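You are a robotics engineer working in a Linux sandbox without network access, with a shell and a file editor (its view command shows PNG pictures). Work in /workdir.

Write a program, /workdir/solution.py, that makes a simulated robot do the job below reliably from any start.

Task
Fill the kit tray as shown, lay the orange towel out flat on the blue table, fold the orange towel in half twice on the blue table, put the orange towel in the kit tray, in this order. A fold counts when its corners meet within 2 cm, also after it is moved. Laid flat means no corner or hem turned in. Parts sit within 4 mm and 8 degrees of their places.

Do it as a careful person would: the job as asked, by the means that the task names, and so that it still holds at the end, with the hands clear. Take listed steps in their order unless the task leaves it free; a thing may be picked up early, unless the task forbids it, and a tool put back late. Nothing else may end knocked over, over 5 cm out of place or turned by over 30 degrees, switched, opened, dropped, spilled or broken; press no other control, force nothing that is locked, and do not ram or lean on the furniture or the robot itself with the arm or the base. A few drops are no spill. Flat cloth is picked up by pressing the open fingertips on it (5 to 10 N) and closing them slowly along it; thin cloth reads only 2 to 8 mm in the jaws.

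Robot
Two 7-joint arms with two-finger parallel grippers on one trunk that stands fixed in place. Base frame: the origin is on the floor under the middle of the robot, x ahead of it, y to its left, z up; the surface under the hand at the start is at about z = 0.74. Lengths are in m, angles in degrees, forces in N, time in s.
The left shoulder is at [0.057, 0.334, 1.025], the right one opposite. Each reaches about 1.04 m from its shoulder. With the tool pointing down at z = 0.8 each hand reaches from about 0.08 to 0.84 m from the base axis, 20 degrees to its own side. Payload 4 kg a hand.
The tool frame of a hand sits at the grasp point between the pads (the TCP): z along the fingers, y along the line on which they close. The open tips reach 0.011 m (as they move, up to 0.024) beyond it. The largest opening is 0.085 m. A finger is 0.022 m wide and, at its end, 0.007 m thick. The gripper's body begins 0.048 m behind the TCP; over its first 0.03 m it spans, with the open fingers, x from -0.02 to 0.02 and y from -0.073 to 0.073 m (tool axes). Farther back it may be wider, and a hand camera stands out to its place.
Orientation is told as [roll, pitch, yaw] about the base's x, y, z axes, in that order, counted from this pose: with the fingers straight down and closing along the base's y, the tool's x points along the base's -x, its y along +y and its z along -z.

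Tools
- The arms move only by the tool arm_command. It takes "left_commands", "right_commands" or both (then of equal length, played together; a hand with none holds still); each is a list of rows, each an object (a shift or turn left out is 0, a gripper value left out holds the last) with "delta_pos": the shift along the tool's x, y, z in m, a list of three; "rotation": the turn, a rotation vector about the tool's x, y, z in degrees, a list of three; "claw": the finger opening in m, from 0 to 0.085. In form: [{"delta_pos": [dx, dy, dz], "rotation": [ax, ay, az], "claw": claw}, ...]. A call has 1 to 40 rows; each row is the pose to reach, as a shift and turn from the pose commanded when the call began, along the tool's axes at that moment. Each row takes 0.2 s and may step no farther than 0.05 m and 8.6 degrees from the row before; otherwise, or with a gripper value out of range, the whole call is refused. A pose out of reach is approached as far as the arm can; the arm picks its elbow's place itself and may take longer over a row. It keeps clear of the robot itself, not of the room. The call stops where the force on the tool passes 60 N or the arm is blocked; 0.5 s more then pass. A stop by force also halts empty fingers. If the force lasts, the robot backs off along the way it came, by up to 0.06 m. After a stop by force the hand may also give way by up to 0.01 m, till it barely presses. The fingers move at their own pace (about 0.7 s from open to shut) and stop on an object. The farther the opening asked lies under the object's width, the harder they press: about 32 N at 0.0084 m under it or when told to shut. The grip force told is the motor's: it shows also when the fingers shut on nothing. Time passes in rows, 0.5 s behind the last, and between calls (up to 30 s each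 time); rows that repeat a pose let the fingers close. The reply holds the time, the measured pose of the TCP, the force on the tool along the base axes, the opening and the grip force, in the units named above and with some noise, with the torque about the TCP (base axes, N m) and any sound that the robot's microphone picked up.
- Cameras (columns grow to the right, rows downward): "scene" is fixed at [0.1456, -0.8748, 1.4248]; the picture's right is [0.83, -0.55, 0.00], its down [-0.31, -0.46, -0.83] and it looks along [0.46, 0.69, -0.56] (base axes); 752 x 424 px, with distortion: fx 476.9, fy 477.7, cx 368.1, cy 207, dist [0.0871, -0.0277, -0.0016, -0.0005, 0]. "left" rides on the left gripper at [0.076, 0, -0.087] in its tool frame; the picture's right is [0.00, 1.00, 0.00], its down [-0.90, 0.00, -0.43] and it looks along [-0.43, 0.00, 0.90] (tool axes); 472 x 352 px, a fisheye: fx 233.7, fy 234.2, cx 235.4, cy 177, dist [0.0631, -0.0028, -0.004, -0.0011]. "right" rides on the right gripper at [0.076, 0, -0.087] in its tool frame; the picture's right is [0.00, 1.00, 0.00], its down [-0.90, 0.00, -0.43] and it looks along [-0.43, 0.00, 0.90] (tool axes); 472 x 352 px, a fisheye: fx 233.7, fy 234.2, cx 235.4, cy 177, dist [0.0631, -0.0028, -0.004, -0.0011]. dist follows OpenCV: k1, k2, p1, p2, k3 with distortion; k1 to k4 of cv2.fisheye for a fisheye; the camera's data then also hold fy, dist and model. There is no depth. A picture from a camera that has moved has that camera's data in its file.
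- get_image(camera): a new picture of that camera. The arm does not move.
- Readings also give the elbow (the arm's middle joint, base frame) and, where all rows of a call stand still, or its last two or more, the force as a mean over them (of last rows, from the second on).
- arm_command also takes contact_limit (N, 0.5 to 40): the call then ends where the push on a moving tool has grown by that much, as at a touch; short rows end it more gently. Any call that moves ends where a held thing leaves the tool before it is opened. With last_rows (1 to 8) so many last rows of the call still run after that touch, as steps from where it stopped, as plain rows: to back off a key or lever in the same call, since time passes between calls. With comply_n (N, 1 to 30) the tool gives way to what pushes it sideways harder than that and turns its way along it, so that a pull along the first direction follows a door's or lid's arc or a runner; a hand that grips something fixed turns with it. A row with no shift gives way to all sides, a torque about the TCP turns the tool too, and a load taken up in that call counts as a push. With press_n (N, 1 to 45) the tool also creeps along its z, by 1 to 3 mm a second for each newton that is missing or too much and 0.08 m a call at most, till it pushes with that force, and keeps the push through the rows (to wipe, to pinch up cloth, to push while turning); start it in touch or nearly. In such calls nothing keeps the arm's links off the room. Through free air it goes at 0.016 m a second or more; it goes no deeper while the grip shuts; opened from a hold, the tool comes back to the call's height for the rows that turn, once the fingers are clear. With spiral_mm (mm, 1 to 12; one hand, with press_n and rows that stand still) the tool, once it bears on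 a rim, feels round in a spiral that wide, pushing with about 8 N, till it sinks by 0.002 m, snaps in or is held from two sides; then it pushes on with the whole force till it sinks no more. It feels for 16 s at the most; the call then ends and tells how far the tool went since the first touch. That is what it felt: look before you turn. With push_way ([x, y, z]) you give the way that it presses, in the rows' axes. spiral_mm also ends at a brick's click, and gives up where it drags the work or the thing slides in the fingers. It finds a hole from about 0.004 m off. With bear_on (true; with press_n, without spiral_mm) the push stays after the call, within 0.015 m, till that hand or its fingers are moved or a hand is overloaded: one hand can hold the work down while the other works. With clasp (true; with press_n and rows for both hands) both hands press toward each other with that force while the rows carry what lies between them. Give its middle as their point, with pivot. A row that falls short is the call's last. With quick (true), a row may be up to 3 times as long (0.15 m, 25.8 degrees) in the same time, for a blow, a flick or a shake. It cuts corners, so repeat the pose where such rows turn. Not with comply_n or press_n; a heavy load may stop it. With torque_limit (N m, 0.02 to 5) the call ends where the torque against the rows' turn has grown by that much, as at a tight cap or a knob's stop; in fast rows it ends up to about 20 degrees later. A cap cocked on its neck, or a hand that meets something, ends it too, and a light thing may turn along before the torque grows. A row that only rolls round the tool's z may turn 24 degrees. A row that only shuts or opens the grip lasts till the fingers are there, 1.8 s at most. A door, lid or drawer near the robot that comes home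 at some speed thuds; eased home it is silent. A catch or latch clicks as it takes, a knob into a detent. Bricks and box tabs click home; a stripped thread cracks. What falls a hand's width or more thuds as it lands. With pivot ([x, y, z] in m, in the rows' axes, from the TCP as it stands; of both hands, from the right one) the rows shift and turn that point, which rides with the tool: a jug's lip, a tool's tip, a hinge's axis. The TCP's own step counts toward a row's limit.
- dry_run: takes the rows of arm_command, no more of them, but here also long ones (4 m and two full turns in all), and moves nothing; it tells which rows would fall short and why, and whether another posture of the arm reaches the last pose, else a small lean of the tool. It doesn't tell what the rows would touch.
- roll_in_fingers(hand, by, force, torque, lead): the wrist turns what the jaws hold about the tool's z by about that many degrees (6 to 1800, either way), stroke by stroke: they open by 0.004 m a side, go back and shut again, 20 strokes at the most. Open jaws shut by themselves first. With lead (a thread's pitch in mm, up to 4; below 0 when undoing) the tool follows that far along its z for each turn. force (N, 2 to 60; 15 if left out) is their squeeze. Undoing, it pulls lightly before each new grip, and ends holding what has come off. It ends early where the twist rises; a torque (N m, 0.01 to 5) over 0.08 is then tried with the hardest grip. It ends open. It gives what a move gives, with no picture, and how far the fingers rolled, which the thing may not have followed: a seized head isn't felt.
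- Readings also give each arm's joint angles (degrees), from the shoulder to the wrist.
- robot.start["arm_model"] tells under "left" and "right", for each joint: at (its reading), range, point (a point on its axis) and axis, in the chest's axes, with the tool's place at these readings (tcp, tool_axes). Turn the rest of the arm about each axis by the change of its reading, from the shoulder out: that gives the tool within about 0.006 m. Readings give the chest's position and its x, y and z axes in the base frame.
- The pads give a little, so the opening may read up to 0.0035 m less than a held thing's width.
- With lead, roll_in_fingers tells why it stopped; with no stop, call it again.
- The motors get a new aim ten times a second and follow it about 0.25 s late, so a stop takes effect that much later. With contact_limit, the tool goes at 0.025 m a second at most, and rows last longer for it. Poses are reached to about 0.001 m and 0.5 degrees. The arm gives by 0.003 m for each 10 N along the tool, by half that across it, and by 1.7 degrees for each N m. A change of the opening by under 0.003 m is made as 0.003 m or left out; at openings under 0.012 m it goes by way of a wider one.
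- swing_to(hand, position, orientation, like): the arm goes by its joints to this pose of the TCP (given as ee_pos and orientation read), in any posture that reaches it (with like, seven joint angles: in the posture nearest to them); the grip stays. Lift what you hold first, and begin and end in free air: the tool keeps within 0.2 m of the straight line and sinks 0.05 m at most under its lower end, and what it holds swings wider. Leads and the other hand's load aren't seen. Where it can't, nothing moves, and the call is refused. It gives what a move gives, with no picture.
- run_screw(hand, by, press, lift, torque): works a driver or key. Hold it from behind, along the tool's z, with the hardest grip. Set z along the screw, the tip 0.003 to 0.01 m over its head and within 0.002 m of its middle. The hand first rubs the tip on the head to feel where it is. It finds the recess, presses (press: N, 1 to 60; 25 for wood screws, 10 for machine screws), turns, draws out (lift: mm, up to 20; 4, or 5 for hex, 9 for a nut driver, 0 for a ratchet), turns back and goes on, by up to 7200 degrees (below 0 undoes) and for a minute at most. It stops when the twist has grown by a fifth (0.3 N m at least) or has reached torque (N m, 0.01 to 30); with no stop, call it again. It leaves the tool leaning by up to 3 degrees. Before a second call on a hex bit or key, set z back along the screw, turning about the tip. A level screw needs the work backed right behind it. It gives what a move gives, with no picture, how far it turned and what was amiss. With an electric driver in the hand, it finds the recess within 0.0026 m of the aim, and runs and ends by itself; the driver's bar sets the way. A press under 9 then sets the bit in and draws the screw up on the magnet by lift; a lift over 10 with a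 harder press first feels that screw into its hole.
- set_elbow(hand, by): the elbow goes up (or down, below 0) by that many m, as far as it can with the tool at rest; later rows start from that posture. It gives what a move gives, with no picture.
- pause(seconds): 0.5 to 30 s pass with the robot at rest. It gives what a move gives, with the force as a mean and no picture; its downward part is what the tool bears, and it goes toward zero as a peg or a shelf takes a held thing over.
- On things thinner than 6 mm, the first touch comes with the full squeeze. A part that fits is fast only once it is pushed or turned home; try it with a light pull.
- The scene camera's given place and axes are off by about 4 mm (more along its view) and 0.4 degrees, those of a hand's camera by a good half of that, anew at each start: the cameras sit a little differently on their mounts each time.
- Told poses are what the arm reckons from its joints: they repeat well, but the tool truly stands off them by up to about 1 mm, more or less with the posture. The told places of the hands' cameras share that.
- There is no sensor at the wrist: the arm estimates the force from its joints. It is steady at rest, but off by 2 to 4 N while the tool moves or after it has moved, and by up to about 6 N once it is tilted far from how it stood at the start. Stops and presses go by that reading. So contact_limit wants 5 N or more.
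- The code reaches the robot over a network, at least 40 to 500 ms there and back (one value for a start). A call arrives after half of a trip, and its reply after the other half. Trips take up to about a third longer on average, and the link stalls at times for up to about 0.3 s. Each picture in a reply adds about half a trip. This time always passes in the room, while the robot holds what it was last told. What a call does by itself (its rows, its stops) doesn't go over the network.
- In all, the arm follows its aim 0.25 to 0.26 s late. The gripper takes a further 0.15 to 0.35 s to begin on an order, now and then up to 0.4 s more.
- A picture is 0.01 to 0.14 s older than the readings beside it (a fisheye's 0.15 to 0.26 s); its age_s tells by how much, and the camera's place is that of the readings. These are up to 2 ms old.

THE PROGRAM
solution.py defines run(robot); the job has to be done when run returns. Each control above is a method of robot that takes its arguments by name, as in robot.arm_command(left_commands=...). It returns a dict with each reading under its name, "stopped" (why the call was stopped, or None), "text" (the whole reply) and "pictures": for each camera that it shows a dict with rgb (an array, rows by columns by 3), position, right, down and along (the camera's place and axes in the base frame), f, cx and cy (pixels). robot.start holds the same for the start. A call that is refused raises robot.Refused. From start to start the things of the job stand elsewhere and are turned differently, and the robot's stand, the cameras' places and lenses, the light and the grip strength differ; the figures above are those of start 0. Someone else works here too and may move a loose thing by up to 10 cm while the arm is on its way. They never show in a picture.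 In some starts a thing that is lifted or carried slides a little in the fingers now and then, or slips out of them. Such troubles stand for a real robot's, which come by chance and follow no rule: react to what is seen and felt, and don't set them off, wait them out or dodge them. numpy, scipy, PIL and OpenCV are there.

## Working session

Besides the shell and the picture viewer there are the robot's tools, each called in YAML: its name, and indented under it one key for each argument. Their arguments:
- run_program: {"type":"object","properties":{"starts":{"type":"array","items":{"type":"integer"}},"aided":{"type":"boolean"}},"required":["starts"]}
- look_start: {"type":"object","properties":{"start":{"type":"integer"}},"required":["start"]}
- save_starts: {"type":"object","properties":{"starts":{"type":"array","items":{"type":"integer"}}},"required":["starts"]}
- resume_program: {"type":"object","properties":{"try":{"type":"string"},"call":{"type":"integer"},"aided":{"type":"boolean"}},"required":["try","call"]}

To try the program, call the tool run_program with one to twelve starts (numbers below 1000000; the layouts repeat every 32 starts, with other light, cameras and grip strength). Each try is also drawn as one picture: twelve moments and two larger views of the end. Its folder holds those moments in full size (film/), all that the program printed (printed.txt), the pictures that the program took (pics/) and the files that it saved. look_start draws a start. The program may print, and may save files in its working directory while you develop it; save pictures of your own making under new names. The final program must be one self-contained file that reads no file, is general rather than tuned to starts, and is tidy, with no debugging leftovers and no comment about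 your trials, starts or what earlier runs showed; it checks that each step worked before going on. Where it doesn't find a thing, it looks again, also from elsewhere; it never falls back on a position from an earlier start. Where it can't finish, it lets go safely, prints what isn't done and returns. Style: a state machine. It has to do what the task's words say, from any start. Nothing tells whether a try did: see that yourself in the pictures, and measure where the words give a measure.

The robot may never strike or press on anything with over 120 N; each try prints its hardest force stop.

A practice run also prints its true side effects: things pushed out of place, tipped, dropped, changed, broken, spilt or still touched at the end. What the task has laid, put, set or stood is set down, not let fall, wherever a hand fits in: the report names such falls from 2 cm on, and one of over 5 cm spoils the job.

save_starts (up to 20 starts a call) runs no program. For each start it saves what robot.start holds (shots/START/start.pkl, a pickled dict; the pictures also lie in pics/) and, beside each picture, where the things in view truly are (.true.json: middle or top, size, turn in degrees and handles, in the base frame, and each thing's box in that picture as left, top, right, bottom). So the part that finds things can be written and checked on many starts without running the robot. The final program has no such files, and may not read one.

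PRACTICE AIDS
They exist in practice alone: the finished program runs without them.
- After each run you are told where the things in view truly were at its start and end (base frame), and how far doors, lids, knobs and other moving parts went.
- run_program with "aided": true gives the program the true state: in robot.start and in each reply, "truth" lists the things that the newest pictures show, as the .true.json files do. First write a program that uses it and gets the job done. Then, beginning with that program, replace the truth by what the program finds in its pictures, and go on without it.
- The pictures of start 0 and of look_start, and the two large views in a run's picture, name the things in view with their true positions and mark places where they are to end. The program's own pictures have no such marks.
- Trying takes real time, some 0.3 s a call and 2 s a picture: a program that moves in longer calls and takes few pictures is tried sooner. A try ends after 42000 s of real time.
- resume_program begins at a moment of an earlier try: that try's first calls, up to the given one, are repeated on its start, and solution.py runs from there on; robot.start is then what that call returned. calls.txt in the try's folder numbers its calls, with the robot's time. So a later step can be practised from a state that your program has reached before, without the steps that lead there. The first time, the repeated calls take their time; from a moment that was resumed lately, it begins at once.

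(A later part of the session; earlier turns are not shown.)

```bash
cd /workdir && grep -n -E "^class |^    def |^def " solution.py | sed -n '95,220p'
```

```text
789:    def overlap(self, points, margin):
793:    def awkwardness(self, hand, pose, opening):
804:    def free_spots(self, radius):
810:class Grasp:
819:    def span(self):
824:    def opening(self):
827:    def is_held_at(self, width):
830:    def carried_to(self, pose):
835:    def pitch(self):
840:    def setting_on(self, spot, head, tilt):
848:class Transfer:
860:def grasps_of(part, terrain):
871:    def ways(hand, head, tilt, level, bite):
883:def cheapest(options):
887:def unlike(grasps):
896:def plan_insertion(grasps, tray, terrain):
897:    def options(grasp):
908:def plan_set_down(grasp, tilt, spots, terrain, turns=range(-120, 121, 30)):
919:def nearest(spots, point, count):
923:def plan_handover(grasps, tray, terrain):
941:def plan_righting(grasps, terrain):
956:def plan_transfer(part, tray, terrain):
970:def plan_nudge(part, tray, terrain):
993:def lowest_route(start, goal, hand, tilt, radius, terrain):
1013:def carry_path(grasp, start, end, terrain, clearance=0.011):
1044:class Corner:
1054:    def doubt(self):
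1059:def redness(rgb):
1064:def log_brightness(rgb):
1068:def shows_a_flap(view, grid, mask):
1076:def corner_spread(view, corner, layers):
1082:    def rise(axis, start, end):
1096:class Towel:
1100:    def __init__(self, table, ahead, views, layers):
1115:    def stretch(self, index, start, end):
1120:    def index_near(self, point):
1123:    def edge_near(self, point):
1126:    def corner_near(self, point):
1130:    def corners(self):
1136:    def _corner(self, index):
1150:    def box(self):
1157:    def frame(self):
1161:    def size(self):
1166:    def outermost(self):
1171:    def is_flat(self):
1177:    def is_rectangle(self, least, most):
1182:    def is_folded_once(self):
1186:    def is_folded_twice(self):
1193:class Bench(Frame):
1198:    def across(cls, table, tray):
1202:    def for_both_arms(cls, table, tray):
1209:    def half_turn(self, hand, turn):
1215:    def lane(self, hand):
1223:class Pinch:
1234:    def of_corner(cls, hand, corner, bench):
1242:    def of_middle(cls, hand, towel):
1248:    def middle(self):
1252:    def pose(self):
1262:    def on_top(self):
1266:    def is_possible(self, terrain):
1273:class Hem:
1276:    def __init__(self, towel, first, second, bench):
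1287:    def is_handy(self, terrain):
1291:def find_hems(towel, bench, sides):
1298:def plan_single_pinch(towel, terrain):
1321:class Robot(Arms):
1324:    def __init__(self, robot):
1328:    def view(self, hand):
1334:    def viewpoint(hand, target, height, turn=0.0, ways=FROM_ABOVE):
1345:    def rest_pose(hand):
1349:    def route(self, hand, goal, lowest=TRAVEL_Z):
1360:    def travel(self, goals, claw=None):
1365:    def rest(self, *hands):
1374:    def make_way_for(self, hand):
1377:    def look(self, poses):
1386:    def look_round(self, hand, target, height, turns, ways=FROM_ABOVE):
1390:    def lower_until_touch(self, hand, depth, step=0.003):
1393:    def rise(self, hand):
1396:    def slide_cloth(self, start, end, turn):
1408:    def pinch(self, pinches, press, least_width=THINNEST_CLOTH):
1427:    def hands_with_cloth(self):
1430:    def carry_cloth(self, paths, step=0.03):
1435:    def release_cloth(self, outward, sweep, sink=0.0):
1442:    def move_folded_cloth(self, hand, path):
1478:class Job:
1481:    def __init__(self, robot):
1493:    def run(self):
1506:    def variation(self):
1510:    def put_held_part_aside(self):
1523:    def put_towel_down(self):
1531:    def clear_hands(self):
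1541:    def recover(self):
1551:    def give_up(self):
1558:    def finish(self):
1562:    def get_bearings(self):
1582:    def wanted(self):
1586:    def terrain(self, without=None):
1592:    def see_tray(self, views):
1599:    def survey(self):
1615:    def search_tray(self):
1625:    def choose_move(self):
1646:    def look_at_tray(self):
1651:    def slide_tray(self, goal):
1665:    def draw_tray_nearer(self):
1672:    def put_tray_back(self):
1681:    def nudge_part(self):
1694:    def look_again(self, hand, part):
1706:    def pick_part(self):
1727:    def check_hold(self):
1731:    def carry_part(self):
1738:    def let_part_go(self):
1749:    def set_part_down(self):
1756:    def insert_part(self):
1784:    def see_towel(self, target, height, layers):
1790:    def look_over_bench(self):
1793:    def inspect_towel(self):
1800:    def slide_towel_from_edge(self):
1806:    def take_one_layer(self, pinches):
1817:    def turn_to_the_front(self, hem):
1825:    def choose_hem(self, sides):
1835:    def pick_towel_up(self):
1850:    def undo_first_fold(self):
1857:    def shake_out(self):
1865:    def spread_towel(self):
1886:    def trail_towel(self):
1901:    def glance(self, hand, layers, find, expected):
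```

```bash
cd /workdir && sed -n '1040,1320p' solution.py
```

```text
FAR_RIGHT, FAR_LEFT = 2, 3  # among the corners of the towel's box


@dataclass(frozen=True)
class Corner:
    """A point of the towel's outline where two fairly straight edges meet."""
    index: int
    point: np.ndarray
    inward: float
    angle: float
    bluntness: float  # how far the cloth ends short of where the edges would meet
    waviness: float

    @property
    def doubt(self):
        """Small for a true corner that lies flat."""
        return abs(self.angle - 90) / 20 + self.bluntness / 0.008 + self.waviness / 0.002


def redness(rgb):
    red, _, blue = cv2.split(rgb)
    return (red - blue) / (red + blue + 0.1)


def log_brightness(rgb):
    return np.log(rgb[..., :2] + 0.02).mean(2)


def shows_a_flap(view, grid, mask):
    """Whether a sharp step in brightness runs well inside the mask."""
    seen = ndimage.binary_fill_holes(mask) & (view.labels_at(grid) != UNSEEN)
    inside = ndimage.distance_transform_edt(ndimage.binary_erosion(seen)) > 0.031 / CELL
    steepness = ndimage.gaussian_gradient_magnitude(log_brightness(view.sample(view.rgb, grid)), 1.5)
    return (steepness[inside] > 0.033).sum() > 100


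def corner_spread(view, corner, layers):
    """How far apart the tips of the layers lie at a corner of the folded towel, given as a frame."""
    patch = corner.point(*np.mgrid[-0.015:0.075:CELL, -0.015:0.075:CELL], TABLE_Z + layers * LAYER)
    rgb = view.sample(view.rgb, patch)
    light, top = log_brightness(rgb), [25, 25]

    def rise(axis, start, end):
        """The brightness gain along one axis, in a strip that far from the top layer's corner."""
        return np.gradient(light.take(top[1 - axis] + np.arange(start, end), 1 - axis).mean(1 - axis))[:60]

    for axis in (0, 1, 0):
        steps = rise(axis, 4, 24)
        top[axis] = np.flatnonzero((steps == ndimage.maximum_filter1d(steps, 5)) & (steps > 0.018)).max(initial=2)
    for axis in (0, 1):
        top[axis] += rise(axis, 1, 5)[top[axis] - 2:top[axis] + 7].argmax() - 2
    cloth = np.vstack([top, np.argwhere(ndimage.binary_opening(redness(rgb) > 0.2)[:top[0] + 25, :top[1] + 25])])
    tips = [cloth[(cloth @ way).argmin()] for way in ((1, 0.4), (0.4, 1))]
    return CELL * max(flat_distance(*pair) for pair in itertools.combinations([top, *tips], 2))


class Towel:
    """The towel's outline on the table, counterclockwise in even steps."""
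    STEP = 0.002

    def __init__(self, table, ahead, views, layers):
        self.ahead, z = ahead, TABLE_Z + layers * LAYER / 2
        grid = table.point(*np.mgrid[0.003:0.445:CELL, table.right_end + 0.03:table.left_end:CELL], z)
        red = [np.where(view.labels_at(grid) == UNSEEN, np.nan, view.sample(redness(view.rgb), grid)) for view in views]
        mask = largest_blob(ndimage.binary_opening(np.fmin.reduce(red) > 0.1, iterations=2))
        self.area = ndimage.binary_fill_holes(mask).sum() * CELL ** 2
        if self.area < 0.008:
            raise Setback("the towel is not in sight")
        self.is_smooth = not all(shows_a_flap(view, grid, mask) for view in views)
        contours, _ = cv2.findContours(np.uint8(mask), cv2.RETR_EXTERNAL, cv2.CHAIN_APPROX_NONE)
        columns, rows = contours[0][:, 0].T
        line = ndimage.gaussian_filter1d(grid[rows, columns], 1.5, axis=0, mode="wrap")
        run = np.r_[0, np.cumsum(np.linalg.norm(np.diff(line, axis=0), axis=1))]
        self.outline = np.stack([np.interp(np.arange(0, run[-1], self.STEP), run, v) for v in line.T], 1)

    def stretch(self, index, start, end):
        """The outline between two distances from one of its points."""
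        steps = np.linspace(start, end, round(abs(end - start) / self.STEP) + 1) / self.STEP
        return self.outline[(index + np.round(steps).astype(int)) % len(self.outline)]

    def index_near(self, point):
        return np.linalg.norm((self.outline - point)[:, :2], axis=1).argmin()

    def edge_near(self, point):
        return at_height(self.stretch(self.index_near(point), -0.012, 0.012).mean(0), TABLE_Z)

    def corner_near(self, point):
        return min((corner.point for corner in self.corners), key=lambda p: flat_distance(p, point), default=point)

    @cached_property
    def corners(self):
        before, after = (np.roll(self.outline, by, axis=0) - self.outline for by in (14, -14))
        bend = np.degrees(np.arctan2(np.cross(after, before)[:, 2], (after * before).sum(1))) % 360
        sharpest = (bend == ndimage.minimum_filter1d(bend, 25, mode="wrap")) & (bend < 150)
        return [self._corner(index) for index in np.flatnonzero(sharpest)]

    def _corner(self, index):
        legs = [self.stretch(index, 0.012 * way, 0.056 * way) for way in (1, -1)]
        ways = [azimuth(leg[-8:].mean(0) - leg[:8].mean(0)) for leg in legs]
        normals = np.array([unit(ways[0] - 90), unit(ways[1] + 90)])
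        angle = (ways[1] - ways[0]) % 360
        inward = ways[0] + angle / 2
        offsets = [leg @ normal for leg, normal in zip(legs, normals)]
        meeting = np.linalg.lstsq(normals, np.mean(offsets, axis=1), rcond=None)[0]
        tip = self.outline[index]
        bluntness = flat_distance(meeting, tip)
        point = meeting if bluntness < 0.008 else tip - 0.004 * unit(inward)
        return Corner(index, at_height(point, TABLE_Z), wrap(inward), angle, bluntness, np.std(offsets, axis=1).max())

    @cached_property
    def box(self):
        """The corners of the smallest rectangle round the towel: near left, near right, far right, far left."""
        rectangle = cv2.minAreaRect(np.float32(self.outline[:, :2]))
        points = np.array([at_height(p, TABLE_Z) for p in cv2.boxPoints(rectangle)])
        return points[np.argsort([(azimuth(p - points.mean(0)) - self.ahead - 90) % 360 for p in points])]

    @property
    def frame(self):
        return Frame(self.box.mean(0), azimuth(self.box[0] - self.box[1]) - 90)

    @property
    def size(self):
        """Along the table and across it."""
        return flat_distance(*self.box[:2]), flat_distance(*self.box[1:3])

    @cached_property
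    def outermost(self):
        """The corners nearest to those of the box."""
        return [self._corner(self.index_near(point)) for point in self.box]

    @property
    def is_flat(self):
        tips = self.outline[[corner.index for corner in self.outermost]]
        sides, diagonals = (np.linalg.norm(tips - np.roll(tips, by, axis=0), axis=1) for by in (1, 2))
        return (self.area > 0.95 * TOWEL_SIDE ** 2 and sides.min() > 0.94 * TOWEL_SIDE
                and diagonals.min() > 1.33 * TOWEL_SIDE and max(corner.doubt for corner in self.outermost) < 1.9)

    def is_rectangle(self, least, most):
        return (self.is_smooth and np.all(np.clip(self.size, least, most) == self.size)
                and self.area > 0.85 * np.prod(self.size))

    @property
    def is_folded_once(self):
        return self.is_rectangle((0.335, 0.165), (0.375, 0.186))

    @property
    def is_folded_twice(self):
        return self.is_rectangle(0.165, 0.202)


# ---------------------------------------------------------------- planning the towel's moves

@dataclass(frozen=True)
class Bench(Frame):
    """The strip of the table on which the towel is laid and folded, with a hand on either side."""
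    is_sideways: bool = False

    @classmethod
    def across(cls, table, tray):
        return cls(table.point(0.0, max(0.0, table.coordinates(tray.origin)[1] + 0.44)), table.ahead)

    @classmethod
    def for_both_arms(cls, table, tray):
        """Across the table; where the right arm is too short for that, along it toward the tray."""
        bench = cls.across(table, tray)
        if flat_distance(bench.point(table.FREE_DEPTH, -TOWEL_SIDE / 2), SHOULDER["right"]) < 1.0:
            return bench
        return cls(bench.point(0.23, 0.135), table.ahead - 90, is_sideways=True)

    def half_turn(self, hand, turn):
        """180 where a wrist can't well take that turn (the left hand's, mirrored for the right one) here,
        so that the fingers swap places; else 0."""
        pose = Pose(self.point(0.2, SIDE[hand] * TOWEL_SIDE / 2), self.ahead + SIDE[hand] * turn)
        return 180 * (abs(wrist_turn(hand, pose)) > 130)

    def lane(self, hand):
        """The line along the table on which one hand alone can draw the towel out."""
        if self.is_sideways:
            return Frame(self.point(0.17, min(0.0, 0.1 * SIDE[hand])), self.ahead)
        return Frame(self.point(0.2, 0.03), self.ahead + 90 * SIDE[hand])


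@dataclass(frozen=True)
class Pinch:
    """Fingers astride the towel's edge: one on the table beside it, the other on the cloth."""
    hand: str
    edge: np.ndarray
    inward: float
    head: float
    opening: float = 0.048
    gap: float = 0.008  # between the outer finger and the edge
    slope: float = 3.0  # of the line from the outer fingertip up to the inner one

    @classmethod
    def of_corner(cls, hand, corner, bench):
        """Along the corner's diagonal, or as nearly so as the arm's reach allows."""
        across = 90 * SIDE[hand] + bench.half_turn(hand, 45)
        choices = [cls(hand, corner.point, corner.inward + skew, wrap(corner.inward + skew + across))
                   for skew in (0, -10, 10, -20, 20)]
        return min(choices, key=lambda pinch: max(abs(pinch.pose.tilt), 30) if pinch.pose else 90)

    @classmethod
    def of_middle(cls, hand, towel):
        middle = towel.outline.mean(0)
        head = azimuth(middle - SHOULDER[hand])
        return cls(hand, middle, head + 90, head, opening=0.04, gap=0.02, slope=0.0)

    @property
    def middle(self):
        return at_height(self.edge, TABLE_Z) + (self.opening / 2 - self.gap) * unit(self.inward)

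    @cached_property
    def pose(self):
        """With the lowest edge of the fingertips on the table; None if it is out of reach."""
        roll = self.slope * np.sign(wrap(self.inward - self.head))
        for tilt in (0, 6, 12, -12, 18, 24, -24, 30, 36, 42, 48):
            rise = np.sin(np.radians([abs(tilt), self.slope])) @ [0.011, self.opening / 2 + 0.007]
            pose = Pose.of_tips(self.middle + rise * UP, self.head, tilt, roll, self.opening)
            if in_reach(self.hand, pose) and in_reach(self.hand, pose.shifted(0.1 * UP)):
                return pose
        return None

    def on_top(self):
        """Both fingers on the cloth, which takes up the top layer alone."""
        return replace(self, opening=0.04, gap=-0.018, slope=0.0)

    def is_possible(self, terrain):
        if not self.pose:
            return False
        points = self.pose.p + hand_points(self.opening) @ self.pose.axes.T
        return terrain.overlap(points, 0.004) < 0.006


class Hem:
    """The towel's outline from one corner on to another."""

    def __init__(self, towel, first, second, bench):
        length = (second.index - first.index) % len(towel.outline) * towel.STEP
        self.span = flat_distance(first.point, second.point)
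        self.doubt = (first.doubt + second.doubt + min(abs(length - TOWEL_SIDE + 0.005) / 0.02, 4)
                      + max(0.0, self.span - TOWEL_SIDE - 0.01) / 0.02)
        self.turn = wrap(azimuth(second.point - first.point) + 90 - bench.ahead)  # 0 for a straight near hem
        self.is_near = abs(self.turn) < 90
        self.last = second
        ends = (first, second) if self.is_near else (second, first)
        self.pinches = [Pinch.of_corner(*choice, bench) for choice in zip(HANDS, ends)]

    def is_handy(self, terrain):
        return abs(wrap(self.turn, 180)) < 50 and all(pinch.is_possible(terrain) for pinch in self.pinches)


def find_hems(towel, bench, sides):
    """What looks like whole hems, the likeliest first. sides tells which will do: True near ones, False far ones."""
    hems = [Hem(towel, *ends, bench) for ends in itertools.permutations(towel.corners, 2)]
    hems = [hem for hem in hems if hem.is_near in sides and hem.doubt < 9 and hem.span > 0.22]
    return sorted(hems, key=lambda hem: hem.doubt + 2 * (abs(hem.turn) > 50))


def plan_single_pinch(towel, terrain):
    """A pinch of the clearest corner that a hand gets at, or else of the middle."""
    options = []
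    for corner in sorted(towel.corners, key=lambda corner: corner.doubt):
        for hand in sorted(HANDS, key=lambda hand: flat_distance(corner.point, SHOULDER[hand])):
            bearing = azimuth(corner.point - SHOULDER[hand])
            options.append(Pinch(hand, corner.point, corner.inward, bearing + wrap(corner.inward + 90 - bearing, 180)))
    for pinch in options + [Pinch.of_middle(hand, towel) for hand in HANDS]:
        if pinch.is_possible(terrain):
            return pinch
    raise Setback("no hand gets at the towel")


# ---------------------------------------------------------------- looking and travelling

TRAVEL_Z = 0.91
THINNEST_CLOTH, DOUBLED_CLOTH = 0.0012, 0.0062  # what one layer and two read at least in the jaws
FULL_BITE = 0.0116  # what four layers read at least, when each lies looped between the pads
# Ways to look at a spot, in order of preference: the hand's tilt and the slant of the line of sight.
FROM_ABOVE = ((12, 0), (22, 10), (32, 20), (42, 30), (55, 42), (0, -12), (-10, -22))
OBLIQUELY = ((-5, -27), (35, 30), (45, 38), (10, -12), (55, 45))
```

```bash
cd /workdir && sed -n '1320,1562p' solution.py
```

```text
class Robot(Arms):
    """The arms with their cameras."""

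    def __init__(self, robot):
        super().__init__(robot)
        self.mount_error = {}

    def view(self, hand):
        picture = self.robot.get_image(camera=hand)["pictures"][hand]
        view = View(picture, self.pose(hand), np.clip(self.width(hand), 0, OPEN))
        return view.remounted(self.mount_error.get(hand, np.zeros(6)))

    @staticmethod
    def viewpoint(hand, target, height, turn=0.0, ways=FROM_ABOVE):
        """A pose for looking at the target, turned as nearly as can be by that much from the arm's line."""
        for easing, (tilt, slant) in itertools.product((1, 0.7, 0.4, 0), ways):
            head = azimuth(target - SHOULDER[hand]) + easing * turn
            camera = target + height * (UP - np.tan(np.radians(slant)) * unit(head))
            pose = Pose.of_camera(camera, head, tilt)
            if in_reach(hand, pose):
                return pose
        raise Setback(f"the {hand} hand cannot look there")

    @staticmethod
    def rest_pose(hand):
        bearing = 55 * SIDE[hand]
        return Pose(at_height(SHOULDER[hand] + 0.54 * unit(bearing), 1.04), bearing, 15)

    def route(self, hand, goal, lowest=TRAVEL_Z):
        """A way over the tops of the things on the table that keeps the wrist away from the shoulder."""
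        ends = self.pose(hand).raised_to(lowest), goal.raised_to(lowest)
        closest = min(0.54, *(flat_distance(pose.p, SHOULDER[hand]) for pose in ends))
        knots = [[*pose.p - SHOULDER[hand], wrist_turn(hand, pose), pose.tilt, pose.roll] for pose in ends]
        poses = []
        for x, y, z, turn, tilt, roll in np.linspace(*knots, 5):
            bearing, stretch = azimuth((x, y)), max(np.hypot(x, y), closest)
            poses.append(Pose(SHOULDER[hand] + stretch * unit(bearing) + z * UP, bearing + turn, tilt, roll))
        return [*(within_reach(hand, pose) for pose in poses), goal]

    def travel(self, goals, claw=None):
        self.move({hand: self.route(hand, goal) for hand, goal in goals.items()}, claw=claw)
        if any(self.is_bent_back(hand) for hand in goals):
            raise Setback("an elbow has swung behind its shoulder")

    def rest(self, *hands):
        """Parks hands out to their own sides, in the plain posture."""
        routes = {hand: self.route(hand, self.rest_pose(hand)) for hand in hands
                  if flat_distance(self.pose(hand).p, self.rest_pose(hand).p) > 0.02}
        stopped = routes and self.follow(routes, claw=OPEN)
        for hand in hands:
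            if stopped or self.is_twisted(hand):
                self.unwind(hand, self.rest_pose(hand))

    def make_way_for(self, hand):
        self.rest(*(other for other in HANDS if other != hand))

    def look(self, poses):
        """Pictures from the given pose of each hand."""
        self.travel(poses, claw=OPEN)
        for hand, pose in poses.items():
            if self.is_twisted(hand) and pose.p[2] > TRAVEL_Z + 0.12:
                self.unwind(hand, pose)
        self.stay(poses, [None])
        return [self.view(hand) for hand in poses]

    def look_round(self, hand, target, height, turns, ways=FROM_ABOVE):
        self.make_way_for(hand)
        return [self.look({hand: self.viewpoint(hand, target, height, turn, ways)})[0] for turn in turns]

    def lower_until_touch(self, hand, depth, step=0.003):
        self.follow({hand: [self.pose(hand).shifted(-depth * UP)]}, step=step, contact_limit=7)

    def rise(self, hand):
        self.follow({hand: [within_reach(hand, self.pose(hand).raised_to(TRAVEL_Z))]}, step=0.02)

    def slide_cloth(self, start, end, turn):
        """Presses the open fingertips on the cloth, and takes it along over the table."""
        hand = nearer_hand(start)
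        head = azimuth(start - SHOULDER[hand]) - turn / 2
        self.make_way_for(hand)
        self.travel({hand: reaching(hand, at_height(start, TABLE_Z + 0.05), head)}, claw=0.08)
        self.lower_until_touch(hand, 0.07, step=0.005)
        here = self.pose(hand)
        there = replace(here.shifted(at_height(end - start, 0.0)), head=here.head + turn)
        self.follow({hand: [here, there]}, step=0.006, press_n=4.5)
        self.rise(hand)

    def pinch(self, pinches, press, least_width=THINNEST_CLOTH):
        """Presses the open fingertips on the cloth and closes them slowly along it."""
        hands = [pinch.hand for pinch in pinches]
        opening = pinches[0].opening
        if not all(pinch.pose for pinch in pinches):
            raise Setback("the towel lies out of reach")
        self.travel({pinch.hand: pinch.pose.shifted(0.025 * UP) for pinch in pinches}, claw=opening)
        self.follow({pinch.hand: [pinch.pose.shifted(0.003 * UP)] for pinch in pinches}, step=0.005, contact_limit=12)
        self.stay(hands, [None] * 4, press_n=press)
        for _ in range(3):
            self.work_one_finger({pinch.hand: pinch.inward for pinch in pinches}, opening, 0.0, press_n=press)
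            if not self.reading["stopped"]:
                break
            opening = min(opening, max(self.width(hand) for hand in hands))
        if min(self.width(hand) for hand in hands) < least_width:
            sweep = 0.04 if self.hands_with_cloth() else 0.0
            self.release_cloth({pinch.hand: pinch.inward + 180 for pinch in pinches}, sweep, -0.004)
            raise Setback("the fingers missed a layer of the towel")

    def hands_with_cloth(self):
        return [hand for hand in HANDS if THINNEST_CLOTH < self.width(hand) < 0.03]

    def carry_cloth(self, paths, step=0.03):
        self.move(paths, step=step)
        if not set(paths) <= set(self.hands_with_cloth()):
            raise Setback("the towel has slipped out")

    def release_cloth(self, outward, sweep, sink=0.0):
        """Opens each hand toward its azimuth, and strokes the cloth out that way with the other finger."""
        self.work_one_finger({hand: way + 180 for hand, way in outward.items()}, 0.004, 0.05)
        ends = {hand: reaching(hand, self.pose(hand).tips() + sweep * unit(way) - sink * UP, self.pose(hand).head)
                for hand, way in outward.items()}
        self.move({hand: [end, end.shifted(0.04 * UP)] for hand, end in ends.items()}, step=0.01)

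    def move_folded_cloth(self, hand, path):
        """Lifts the pinched corners a little, takes them along the path, and lets them unroll there."""
        here = self.pose(hand)
        path = [reaching(hand, here.tips() + 0.02 * UP, here.head), *path]
        self.carry_cloth({hand: path}, step=0.018)
        self.work_one_finger({hand: path[-1].head + 90}, 0.012, OPEN)
        self.rise(hand)


# ---------------------------------------------------------------- the job

HANGING = 0.365
# Depth on the table and height of the fingertips. The low hem is dragged first, so that it trails.
LAYING_BACK = ((0.3, HANGING), (0.42, HANGING), (0.42, 0.315), (0.32, 0.28), (0.16, 0.265), (0.22, HANGING),
               *[(0.42, HANGING)] * 3, (0.42, 0.315), (0.32, 0.285), (0.19, 0.17), (0.09, 0.05), (0.05, 0.01))
LAYING_FORTH = ((0.2, HANGING), (-0.05, HANGING), (-0.05, 0.27), (0.1, 0.25), (0.22, 0.15), (0.31, 0.05), (0.355, 0.01))
# Place along the table and height of the fingertips.
TRAILING_PATH = (0.1, 0.45), (0.25, 0.48), (0.25, 0.42), (0.13, 0.37), (-0.17, 0.07), (-0.25, 0.02)
# Distance short of the far hem, height of the fingertips and the left hand's turn.
FIRST_FOLD = (0.2, 0.18, -100), (0.14, 0.15, -80), (0.08, 0.1, -65), (0.04, 0.05, -52), (0.024, 0.018, -45)
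# Distance short of the right edge and height of the fingertips.
SECOND_FOLD = (0.28, 0.045), (0.23, 0.1), (0.17, 0.118), (0.11, 0.1), (0.071, 0.06), (0.057, 0.028)
# The fingertips outward and left of their last place, and their height. The push back squares the layers.
STOWING_PATH = ((-0.005, 0.26, 0.05), (-0.005, 0.19, 0.085), (-0.005, 0.12, 0.085), (-0.005, 0.0, 0.075),
                (0.007, -0.032, 0.029), (-0.003, 0.01, 0.029))
STOWING_TURN = 63
HEAP_FOLLOWS = 0.9  # the share of the hand's turn that a crumpled towel makes under the fingertips
# The first fold is laid a little to the right, as the second one pushes its inner layers out.
FOLD_SKEW = 0.0, -0.0065, 0.8
HALF_HAND_GAP = 0.145
FROM_CREASE = 0.097, 0.098  # where the second fold is taken up and laid down
CORNER_TOLERANCE = 0.0195
FARTHEST_POCKET = 0.85
TRIES_PER_STEP = 60


class Job:
    """A state machine: each state is a method that returns the next state."""

    def __init__(self, robot):
        self.robot = Robot(robot)
        self.refusal = robot.Refused
        self.checkpoint = self.get_bearings  # the state to go on from after a setback
        self.tries = 0  # spent on the present step
        self.table = self.tray = self.bench = self.towel = self.transfer = self.held = self.doubted = None
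        self.loose = {}  # the parts outside their pockets, as last seen
        self.filled, self.failed_poses = [], []
        self.by_near_hem, self.area_before, self.stalls = True, 0.0, 0  # of the last tries at spreading the towel
        self.tray_home = None  # the tray as it stood before it was drawn nearer
        self.towel_spot = None  # where the last move should have left the towel

    def run(self):
        state = self.get_bearings
        while state:
            try:
                state = state()
            except (Setback, self.refusal) as trouble:
                print(f"Setback in {state.__name__}: {trouble}")
                self.tries += 1
                state = None if state == self.give_up else self.recover
            if state and self.tries > TRIES_PER_STEP:
                state = self.give_up

    @property
    def variation(self):
        """A small shift that makes each new look a different one."""
        return -0.06 * np.sin(2.0 * self.tries)

    def put_held_part_aside(self):
        robot, grasp = self.robot, self.held
        self.held = None
        if robot.width(grasp.hand) > grasp.span - 0.008:
            here = robot.pose(grasp.hand)
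            terrain = self.terrain(without=grasp.part.kind)
            spots = nearest(terrain.free_spots(0.05), here.p, 30)
            if transfer := plan_set_down(grasp, here.tilt, spots, terrain):
                path = carry_path(grasp, here, transfer.place, terrain, clearance=0.025)
                robot.follow({grasp.hand: path + [transfer.place.shifted(0.025 * UP)]})
            robot.lower_until_touch(grasp.hand, 0.16, step=0.005)
        robot.stay([grasp.hand], [grasp.span + POCKET_PLAY, None])

    def put_towel_down(self):
        robot, self.area_before = self.robot, 0.0
        if hands := robot.hands_with_cloth():
            poses = {hand: robot.pose(hand) for hand in hands}
            robot.follow({hand: [pose.shifted((TABLE_Z + 2 * LAYER - pose.tips()[2]) * UP)]
                          for hand, pose in poses.items()}, step=0.005, contact_limit=7)
            robot.stay(hands, [0.05])

    def clear_hands(self):
        """Sets down what is held, and parks the hands."""
        if self.held:
            self.put_held_part_aside()
        elif not self.wanted:
            self.put_towel_down()
        for hand in HANDS:
            self.robot.rise(hand)
        self.robot.rest(*HANDS)

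    def recover(self):
        """Clears the hands and looks again."""
        if self.transfer:
            self.failed_poses += [self.transfer.grasp.pose, self.transfer.place]
            self.transfer = None
        if not self.wanted and any(self.robot.pose(hand).p[2] > TRAVEL_Z for hand in self.robot.hands_with_cloth()):
            return self.trail_towel
        self.clear_hands()
        return self.checkpoint

    def give_up(self):
        steps = [f"put the {kind.name} into its pocket" for kind in KIT if kind not in self.filled]
        reached = {self.check_first_fold: 1, self.check_second_fold: 1, self.check_stowed: 2}.get(self.checkpoint, 0)
        steps += ["lay the towel out flat", "fold the towel twice", "put the towel into the tray"][reached:]
        print("Not done: " + "; ".join(steps) + ".")
        self.clear_hands()

    def finish(self):
        self.clear_hands()
        print("Done: the tray is filled, and the towel lies folded in it.")

    def get_bearings(self):
```

```bash
cd /workdir && sed -n '1784,2011p' solution.py; cat src/z_debug.py; tail -12 runs/110_start281/log.txt | cut -c1-300
```

```text
    def see_towel(self, target, height, layers):
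        views = self.robot.look_round(nearer_hand(self.tray.origin), target, height, (10, -45))
        self.towel = Towel(self.table, self.bench.ahead, views, layers)
        self.towel_spot = self.towel.box.mean(0)
        return views

    def look_over_bench(self):
        self.see_tray(self.see_towel(self.bench.point(0.19, self.variation / 2), 0.45, layers=1))

    def inspect_towel(self):
        self.checkpoint, self.bench = self.inspect_towel, Bench.for_both_arms(self.table, self.tray)
        self.look_over_bench()
        if self.table.coordinates(self.towel.outline.mean(0))[0] < 0.09:
            return self.slide_towel_from_edge
        return self.fold_once if self.towel.is_flat else self.pick_towel_up

    def slide_towel_from_edge(self):
        self.tries += 1
        middle = self.towel.outline.mean(0)
        self.robot.slide_cloth(middle, middle + 0.12 * unit(self.table.ahead), 0)
        return self.inspect_towel

    def take_one_layer(self, pinches):
        robot = self.robot
        self.tries += 1
        robot.pinch(pinches, press=7 if pinches[0].slope else 5)
        self.checkpoint = self.inspect_towel
        again = [pinch.on_top() for pinch in pinches if pinch.slope and robot.width(pinch.hand) > DOUBLED_CLOTH]
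        if again and all(pinch.pose and abs(pinch.pose.tilt) < 20 for pinch in again):
            robot.release_cloth({pinch.hand: pinch.inward + 180 for pinch in again}, 0.0)
            robot.pinch(again, press=5)
        robot.carry_cloth({pinch.hand: [robot.pose(pinch.hand).shifted(0.08 * UP)] for pinch in pinches})

    def turn_to_the_front(self, hem):
        """Slides the towel round till this hem is the near one."""
        bench, middle = self.bench, self.towel.outline.mean(0)
        own = Frame(middle, bench.ahead + hem.turn)
        depth, across = own.coordinates(self.towel.outline)[0].max(), own.coordinates(hem.last.point)[1]
        self.robot.slide_cloth(middle, bench.point(0.39 - depth, -0.195 - across), -hem.turn / HEAP_FOLLOWS)
        self.look_over_bench()

    def choose_hem(self, sides):
        """The likeliest hem that both hands get at. On a sideways bench the towel may have to be turned for that."""
        for may_turn in (self.bench.is_sideways, self.bench.is_sideways, False):
            terrain, hems = self.terrain(), find_hems(self.towel, self.bench, sides)
            handy = next((hem for hem in hems if hem.is_handy(terrain)), None)
            if not (hems and may_turn) or (handy and handy.doubt < hems[0].doubt + 2):
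                return handy
            self.turn_to_the_front(hems[0])
            sides = (True,)

    def pick_towel_up(self):
        """Takes the towel by the ends of a hem; where that has not helped, by the opposite hem, then by one corner."""
        gain = (self.towel.area - self.area_before) / (TOWEL_SIDE ** 2 - self.area_before)
        self.area_before = max(self.area_before, min(self.towel.area, 0.97 * TOWEL_SIDE ** 2))
        self.stalls = 0 if gain > 0.2 else self.stalls + 1
        sides = {0: (True, False), 1: (not self.by_near_hem,)}.get(self.stalls, ())
        if hem := self.choose_hem(sides):
            self.by_near_hem = hem.is_near or self.bench.is_sideways
            self.take_one_layer(hem.pinches)
            return self.spread_towel
        pinch = plan_single_pinch(self.towel, self.terrain())
        self.robot.make_way_for(pinch.hand)
        self.take_one_layer([pinch])
        return self.trail_towel

    def undo_first_fold(self):
        far_right, far_left = self.towel.outermost[2:]
        self.checkpoint, self.by_near_hem, self.area_before = self.inspect_towel, False, 0.0
        self.take_one_layer([Pinch.of_corner(hand, corner, self.bench).on_top()
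                             for hand, corner in zip(HANDS, (far_left, far_right))])
        return self.spread_towel

    def shake_out(self):
        """Takes the folded towel by its upper corners, so that it opens as it hangs."""
        hand, corner = nearer_hand(self.tray.origin), self.towel.outermost[FAR_RIGHT]
        pinch = Pinch(hand, corner.point, corner.inward, corner.inward - 90, opening=0.056, gap=0.004, slope=0)
        self.robot.make_way_for(hand)
        self.take_one_layer([pinch if pinch.is_possible(self.terrain()) else Pinch.of_middle(hand, self.towel)])
        return self.trail_towel

    def spread_towel(self):
        """Lets the towel hang, draws its hem taut, and lays it down with that hem last."""
        robot, bench = self.robot, self.bench
        stations, turn = (LAYING_BACK, 45) if self.by_near_hem else (LAYING_FORTH, -45)

        def paths(aside, stations):
            return {hand: [reaching(hand, bench.point(depth, side * aside, TABLE_Z + height),
                                    bench.ahead + side * turn + bench.half_turn(hand, turn))
                           for depth, height in stations] for hand, side in SIDE.items()}

        def half_gap():
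            return flat_distance(*(robot.pose(hand).tips() for hand in HANDS)) / 2

        robot.carry_cloth({hand: robot.route(hand, first, TABLE_Z)[1:-1] + [second]
                           for hand, (first, second) in paths(min(half_gap(), 0.125), stations[:2]).items()})
        robot.follow({hand: [robot.pose(hand).shifted((0.147 - half_gap()) * side * unit(bench.ahead + 90))]
                      for hand, side in SIDE.items()}, step=0.002, contact_limit=5)
        robot.carry_cloth(paths(half_gap(), stations[2:]))
        robot.release_cloth({hand: bench.ahead + side * (turn + 90) for hand, side in SIDE.items()}, 0.04, 0.005)
        return self.inspect_towel

    def trail_towel(self):
        """Lets the towel hang from one hand and draws it out along the table, which brings a hem to light."""
        robot = self.robot
        self.checkpoint, self.area_before = self.inspect_towel, 0.0
        hand, *others = robot.hands_with_cloth()
        if others:
            robot.stay(others, [0.05])
        here, lane = robot.pose(hand), self.bench.lane(hand)
        robot.carry_cloth({hand: [reaching(hand, here.tips() + 0.05 * UP, here.head)]})
        robot.make_way_for(hand)
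        robot.carry_cloth({hand: [reaching(hand, lane.point(along, 0.0, TABLE_Z + height), self.table.ahead)
                                  for along, height in TRAILING_PATH]})
        robot.release_cloth({hand: lane.ahead + 180}, 0.04)
        return self.inspect_towel

    def glance(self, hand, layers, find, expected):
        """Where a corner or an edge of the towel lies by now, as a hand sees it in mid-fold."""
        self.robot.stay([hand], [None])
        seen = find(Towel(self.table, self.bench.ahead, [self.robot.view(hand)], layers), expected)
        return seen if flat_distance(seen, expected) < 0.1 / layers else expected

    def fold_once(self):
        """Lifts the near corners, which draws the far hem into easy reach, and lays them on its corners."""
        robot, bench = self.robot, self.bench
        near_left, near_right, far_right, far_left = self.towel.outermost
        swap = {hand: bench.half_turn(hand, -90) for hand in HANDS}
        robot.pinch([Pinch(hand, corner.point, corner.inward, wrap(corner.inward - 90 * SIDE[hand] + swap[hand]))
                     for hand, corner in zip(HANDS, (near_left, near_right))], press=7)

        def paths(left, right, stations):
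            hem = Frame((left + right) / 2, azimuth(left - right) - 90).nudged(*FOLD_SKEW)
            return {hand: [reaching(hand, hem.point(-short, side * HALF_HAND_GAP, TABLE_Z + height),
                                    hem.ahead + side * turn + swap[hand]) for short, height, turn in stations]
                    for hand, side in SIDE.items()}

        drawn = 0.08 if bench.is_sideways else 0.155
        ends = [corner.point - drawn * unit(bench.ahead) for corner in (far_left, far_right)]
        robot.carry_cloth(paths(*ends, [(0.335 - drawn, 0.06, -135), *FIRST_FOLD[:-2]]))
        ends = [self.glance(hand, 1, Towel.corner_near, end) for hand, end in zip(HANDS, ends)]
        robot.carry_cloth(paths(*ends, FIRST_FOLD[-2:]), step=0.02)
        outward = {hand: robot.pose(hand).head + 90 * side + swap[hand] for hand, side in SIDE.items()}
        robot.release_cloth(outward, 0.05, 0.007)
        self.towel_spot = np.mean(ends, axis=0) - TOWEL_SIDE / 4 * unit(bench.ahead)
        return self.check_first_fold

    def corners_meet(self, index, layers):
        """Looks straight down on the corners that lie at this corner of the towel's box."""
        spot, onward = np.roll(self.towel.box, -index, axis=0)[:2]
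        view, = self.robot.look_round(nearer_hand(spot), spot, 0.22, (0,))
        spread = corner_spread(view, Frame(spot, azimuth(onward - spot)), layers)
        return spread < CORNER_TOLERANCE

    def check_first_fold(self):
        self.checkpoint = self.check_first_fold
        self.see_towel(self.towel_spot, 0.33, layers=2)
        if self.towel.is_folded_once and self.corners_meet(FAR_RIGHT, 2) and self.corners_meet(FAR_LEFT, 2):
            return self.fold_again
        return self.shake_out if self.bench.is_sideways else self.undo_first_fold

    def fold_again(self):
        """Takes both layers at the left edge and lays them on the right one."""
        robot, hand = self.robot, "left"
        crease = [corner.point for corner in self.towel.outermost[:2]]
        rightward = azimuth(crease[1] - crease[0])
        start, end = (self.towel.edge_near(point + by * unit(rightward + 90)) for point, by in zip(crease, FROM_CREASE))
        pinch = Pinch(hand, start, rightward, rightward + 90, opening=0.056, gap=0.008, slope=9)
        robot.make_way_for(hand)
        robot.pinch([pinch], press=10, least_width=DOUBLED_CLOTH)

        def path(edge, stations):
            return {hand: [reaching(hand, edge - short * unit(rightward) + height * UP, pinch.head)
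                           for short, height in stations]}

        robot.carry_cloth(path(end, SECOND_FOLD[:-2]), step=0.02)
        shift = (self.glance(hand, 3, Towel.edge_near, end) - end) @ unit(rightward)
        robot.carry_cloth(path(end + shift * unit(rightward), SECOND_FOLD[-2:]), step=0.02)
        robot.release_cloth({hand: rightward}, 0.045, 0.003)
        self.towel_spot = self.towel_spot + TOWEL_SIDE / 4 * unit(rightward)
        return self.check_second_fold

    def check_second_fold(self):
        self.checkpoint = self.check_second_fold
        self.see_towel(self.towel_spot, 0.28, layers=4)
        if not (self.towel.is_folded_twice and self.corners_meet(FAR_RIGHT, 4)):
            return self.shake_out
        return self.turn_folded_towel if self.bench.is_sideways else self.take_folded_towel

    def turn_folded_towel(self):
        """Slides the towel round, so that its open side faces the tray."""
        start, self.towel_spot = self.towel_spot, self.bench.point(0.27, -0.06)
        self.bench = Bench.across(self.table, self.tray)
        self.robot.slide_cloth(start, self.towel_spot, 90)
        return self.check_second_fold

    def take_folded_towel(self):
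        """Pinches the four corners. A thin bite would let the lowest one creep out, so it is taken anew."""
        robot, hand, ahead = self.robot, nearer_hand(self.tray.origin), self.towel.frame.ahead
        self.look_at_tray()
        robot.pinch([Pinch(hand, self.towel.outermost[FAR_RIGHT].point, ahead + 135, ahead + 45,
                           opening=OPEN, gap=0.002, slope=8)], press=12, least_width=0.008)
        if robot.width(hand) > FULL_BITE:
            return self.stow_towel
        self.tries += 1
        robot.move_folded_cloth(hand, [])
        return self.check_second_fold

    def stow_towel(self):
        """Draws the towel over the rim into the tray."""
        robot, hand = self.robot, nearer_hand(self.tray.origin)
        bed, head = Frame(self.tray.bed_middle, self.tray.ahead), self.tray.ahead + STOWING_TURN
        x, y = self.towel.frame.coordinates(robot.pose(hand).tips())
        room = OPEN / 2 * unit(head - 90)  # the hand goes this much farther as it opens
        path = [reaching(hand, bed.point(x + out, y + left, TABLE_Z + height) + room, head).shifted(-room)
                for out, left, height in STOWING_PATH]
        robot.move_folded_cloth(hand, path)
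        return self.check_stowed

    def check_stowed(self):
        self.checkpoint = self.check_stowed
        self.see_tray(self.see_towel(self.tray.bed_middle, 0.28, layers=5))
        is_stowed = self.towel.is_folded_twice and self.tray.bed_holds(self.towel.outline)
        return self.finish if is_stowed and self.corners_meet(FAR_RIGHT, 5) else self.shake_out


def run(robot):
    Job(robot).run()

# ---- development only
import builtins, pickle, time as _time
_LOG = open('log.txt', 'w')
def log(*a): builtins.print(*a, file=_LOG, flush=True)
np.set_printoptions(precision=4, suppress=True, linewidth=200)
class Spy:
    def __init__(s, robot):
        s.r = robot; s.start = robot.start; s.Refused = robot.Refused; s.n = 0; s.truth = {}; s.truths = {}; s.note(robot.start)
    def note(s, r):
        for t in r.get('truth') or []:
            s.truth[t['name'] + ('_top' if 'top' in t else '')] = t
        if r.get('pictures'):
            pass
    def __getattr__(s, name):
        def call(**kw):
            try: r = getattr(s.r, name)(**kw)
            except s.r.Refused as e:
                log('   REFUSED', name, e); raise
            s.n += 1; s.note(r)
            if name == 'get_image': log('   #%d pic %s' % (s.n, kw['camera']))
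            elif 'time' in r:
                hs = [h for h in HANDS if h + '_commands' in kw or kw.get('hand') == h]
                ex = [l for l in r['text'].split('\n') if not l.startswith(('left_', 'right_', 'chest', 'time', 'truth', 'left joints', 'right joints'))]
                o = {k: v for k, v in kw.items() if not k.endswith('_commands') and k not in ('hand', 'position', 'orientation', 'like', 'push_way')}
                for h in hs:
                    log('   #%d %.1f' % (s.n, r['time']), h[0], r[h + '_ee_pos'], r[h + '_orientation'], 'F', r[h + '_contact_force'], 'w', r[h + '_width'], r[h + '_grasp_force'], 'q', [round(q) for q in r[h + '_joint angles']], o or '', ex or '')
            return r
        return call
Pose.__repr__ = lambda s: '<%.3f %.3f %.3f h%.0f t%.0f r%.0f>' % (*s.p, s.head, s.tilt, s.roll)
def check_tray(job, share):
    t = job.robot.robot.truth.get('kit tray_top')
    if t: log('TRAY share %.2f' % share, ((job.tray.origin - t['top'] - .157 * unit(t['yaw'] + 90))[:2] * 1e3).round(1), '%.1f' % (job.tray.ahead - t['yaw'] - 90))
def check_part(job, part, tag):
    if isinstance(part, dict): return [check_part(job, p, tag) for p in part.values()]
    t = job.robot.robot.truth.get(part.kind.name)
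    if t: log('PART', part.kind.name[:5], tag, ((part.middle - t['centre']) * 1e3).round(1), 'lean %.0f/%.0f' % (part.lean, t['tilt']), '' if part.kind.is_round else 'yaw %.0f' % wrap(azimuth(part.axes[:, 0]) - t['yaw'], 180))
    else: log('PART', part.kind.name[:5], tag, part.middle, 'lean %.0f' % part.lean)
def check_held(job):
    if job.robot.robot.truth:
        job.robot.view(job.held.hand); check_part(job, job.held.carried_to(job.robot.pose(job.held.hand)), 'held')
_SHOTS = {}
_view = Robot.view
def _spy_view(s, hand, *a, **k):
    v = _view(s, hand, *a, **k); p = v.pose
    _SHOTS[s.robot.n] = dict(hand=hand, pose=(p.p, p.head, p.tilt, p.roll), width=v.width, mount=s.mount_error.get(hand, np.zeros(6)), truth=dict(s.robot.truth))
    pickle.dump(_SHOTS, open('views.pkl', 'wb'))
    return v
Robot.view = _spy_view
def check_towel(job, layers):
    t = job.robot.robot.truth.get('orange towel'); tw = job.towel
    log('TABLE', *job.table.origin[:2], job.table.ahead, job.table.coordinates(job.bench.point(.2, 0))[1])
    head = 'TOWEL%d area %.2f size %.0f %.0f' % (layers, tw.area / .35**2, *np.multiply(tw.size, 1e3)) + ('' if tw.is_smooth or layers == 1 else ' ROUGH')
    if not t: return log(head)
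    c = np.array(t['own_corners']); side = np.linalg.norm(c - np.roll(c, -1, 0), axis=1)
    if layers == 1:
        job.order = [np.linalg.norm(c - p, axis=1).argmin() for p in tw.box]
        return log(head, 'open %.2f top %.0f' % (t['lies_open'], 1e3 * (t['top_z'] - .74)), 'sides', np.int32(side * 1e3))
    c = c[job.order][::-1]; f = azimuth(tw.box[0] - tw.box[1]) - 90 + 0 * (layers == 5)
    off = lambda i, j: '(%.0f %.0f)' % tuple(1e3 * np.array(Frame(c[j], f).coordinates(c[i])))
    if layers == 2: log(head, 'L', off(3, 0), 'R', off(2, 1), 'top %.0f' % (1e3 * (t['top_z'] - .74)))
    else: log(head, off(3, 0), off(2, 0), off(1, 0), 'MAX %.0f' % (1e3 * max(flat_distance(a, b) for a in c for b in c)), 'z', np.int32(1e3 * (c[[0, 3, 2, 1], 2] - .74)))
def check_glance(job, hand, layers, seen, expected):
    t = job.robot.robot.truth.get('orange towel'); f = lambda v: '(%.0f %.0f)' % tuple(v[:2] * 1e3)
    extra = ''
    if t and layers == 1: extra = 'true' + f(np.array(t['own_corners'])[job.order][3 - HANDS.index(hand)] - seen)
    log('GLANCE', hand[0], f(seen - expected), extra)
Job.snap = lambda *a: None
   #655 1843.2 l [0.3211, 0.1188, 1.1283] [0.0, -3.9, 135.7] F [-0.6, 0.2, 1.9] w 0.0028 26.7 q [13, 8, -30, 85, 4, 93, 1]  
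   #655 1843.2 r [0.3229, -0.1147, 1.1287] [0.0, 0.1, -134.7] F [-1.0, 1.5, 0.3] w 0.0036 29.4 q [22, 4, -18, 87, 1, 89, 5]  
   #656 1845.3 l [0.3225, 0.1236, 1.1289] [0.1, -3.8, 135.8] F [1.2, -1.0, 0.5] w 0.0028 26.5 q [12, 7, -30, 85, 4, 93, 2] {'contact_limit': 5} ["stopped in row 5 (right hand): the force on the tool changed by as much as was asked; the commanded pose now lies on the row's line, as far along as the t
   #656 1845.3 r [0.323, -0.118, 1.1292] [-0.1, 0.1, -134.5] F [-0.4, 2.5, 0.1] w 0.0036 29.3 q [22, 4, -18, 88, 1, 89, 6] {'contact_limit': 5} ["stopped in row 5 (right hand): the force on the tool changed by as much as was asked; the commanded pose now lies on the row's line, as far along as the t
GAP 0.121 0.0028 0.0036
   #657 1851.1 l [0.725, 0.127, 0.7761] [0.1, -0.1, 135.5] F [-2.6, -1.3, 2.6] w 0.0028 26.7 q [12, 71, -17, 36, 17, 75, 22]  
   #657 1851.1 r [0.7294, -0.1139, 0.7774] [0.0, 0.2, -134.4] F [-0.9, 2.6, 1.9] w 0.0036 29.3 q [15, 71, -10, 33, 9, 76, 25]  
   #658 1856.2 l [0.7416, 0.1456, 0.774] [-0.2, -0.3, 135.3] F [1.1, 1.3, 1.8] w 0.0504 0.1 q [12, 73, -17, 30, 17, 78, 24]  
   #658 1856.2 r [0.746, -0.133, 0.7751] [0.4, -0.3, -134.6] F [-0.2, 0.5, 0.7] w 0.0496 0.6 q [14, 74, -9, 26, 9, 80, 27]  
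   #659 1859.1 l [0.768, 0.1752, 0.8094] [0.0, 4.1, 135.2] F [-0.1, 0.6, 3.0] w 0.0504 0.1 q [8, 71, -18, 28, 16, 78, 29]  
   #659 1859.1 r [0.7721, -0.1639, 0.8097] [-0.1, 8.3, -134.5] F [-0.2, 0.0, 0.3] w 0.0496 0.1 q [8, 68, -12, 36, 7, 70, 32]  
STATE inspect_towel
```

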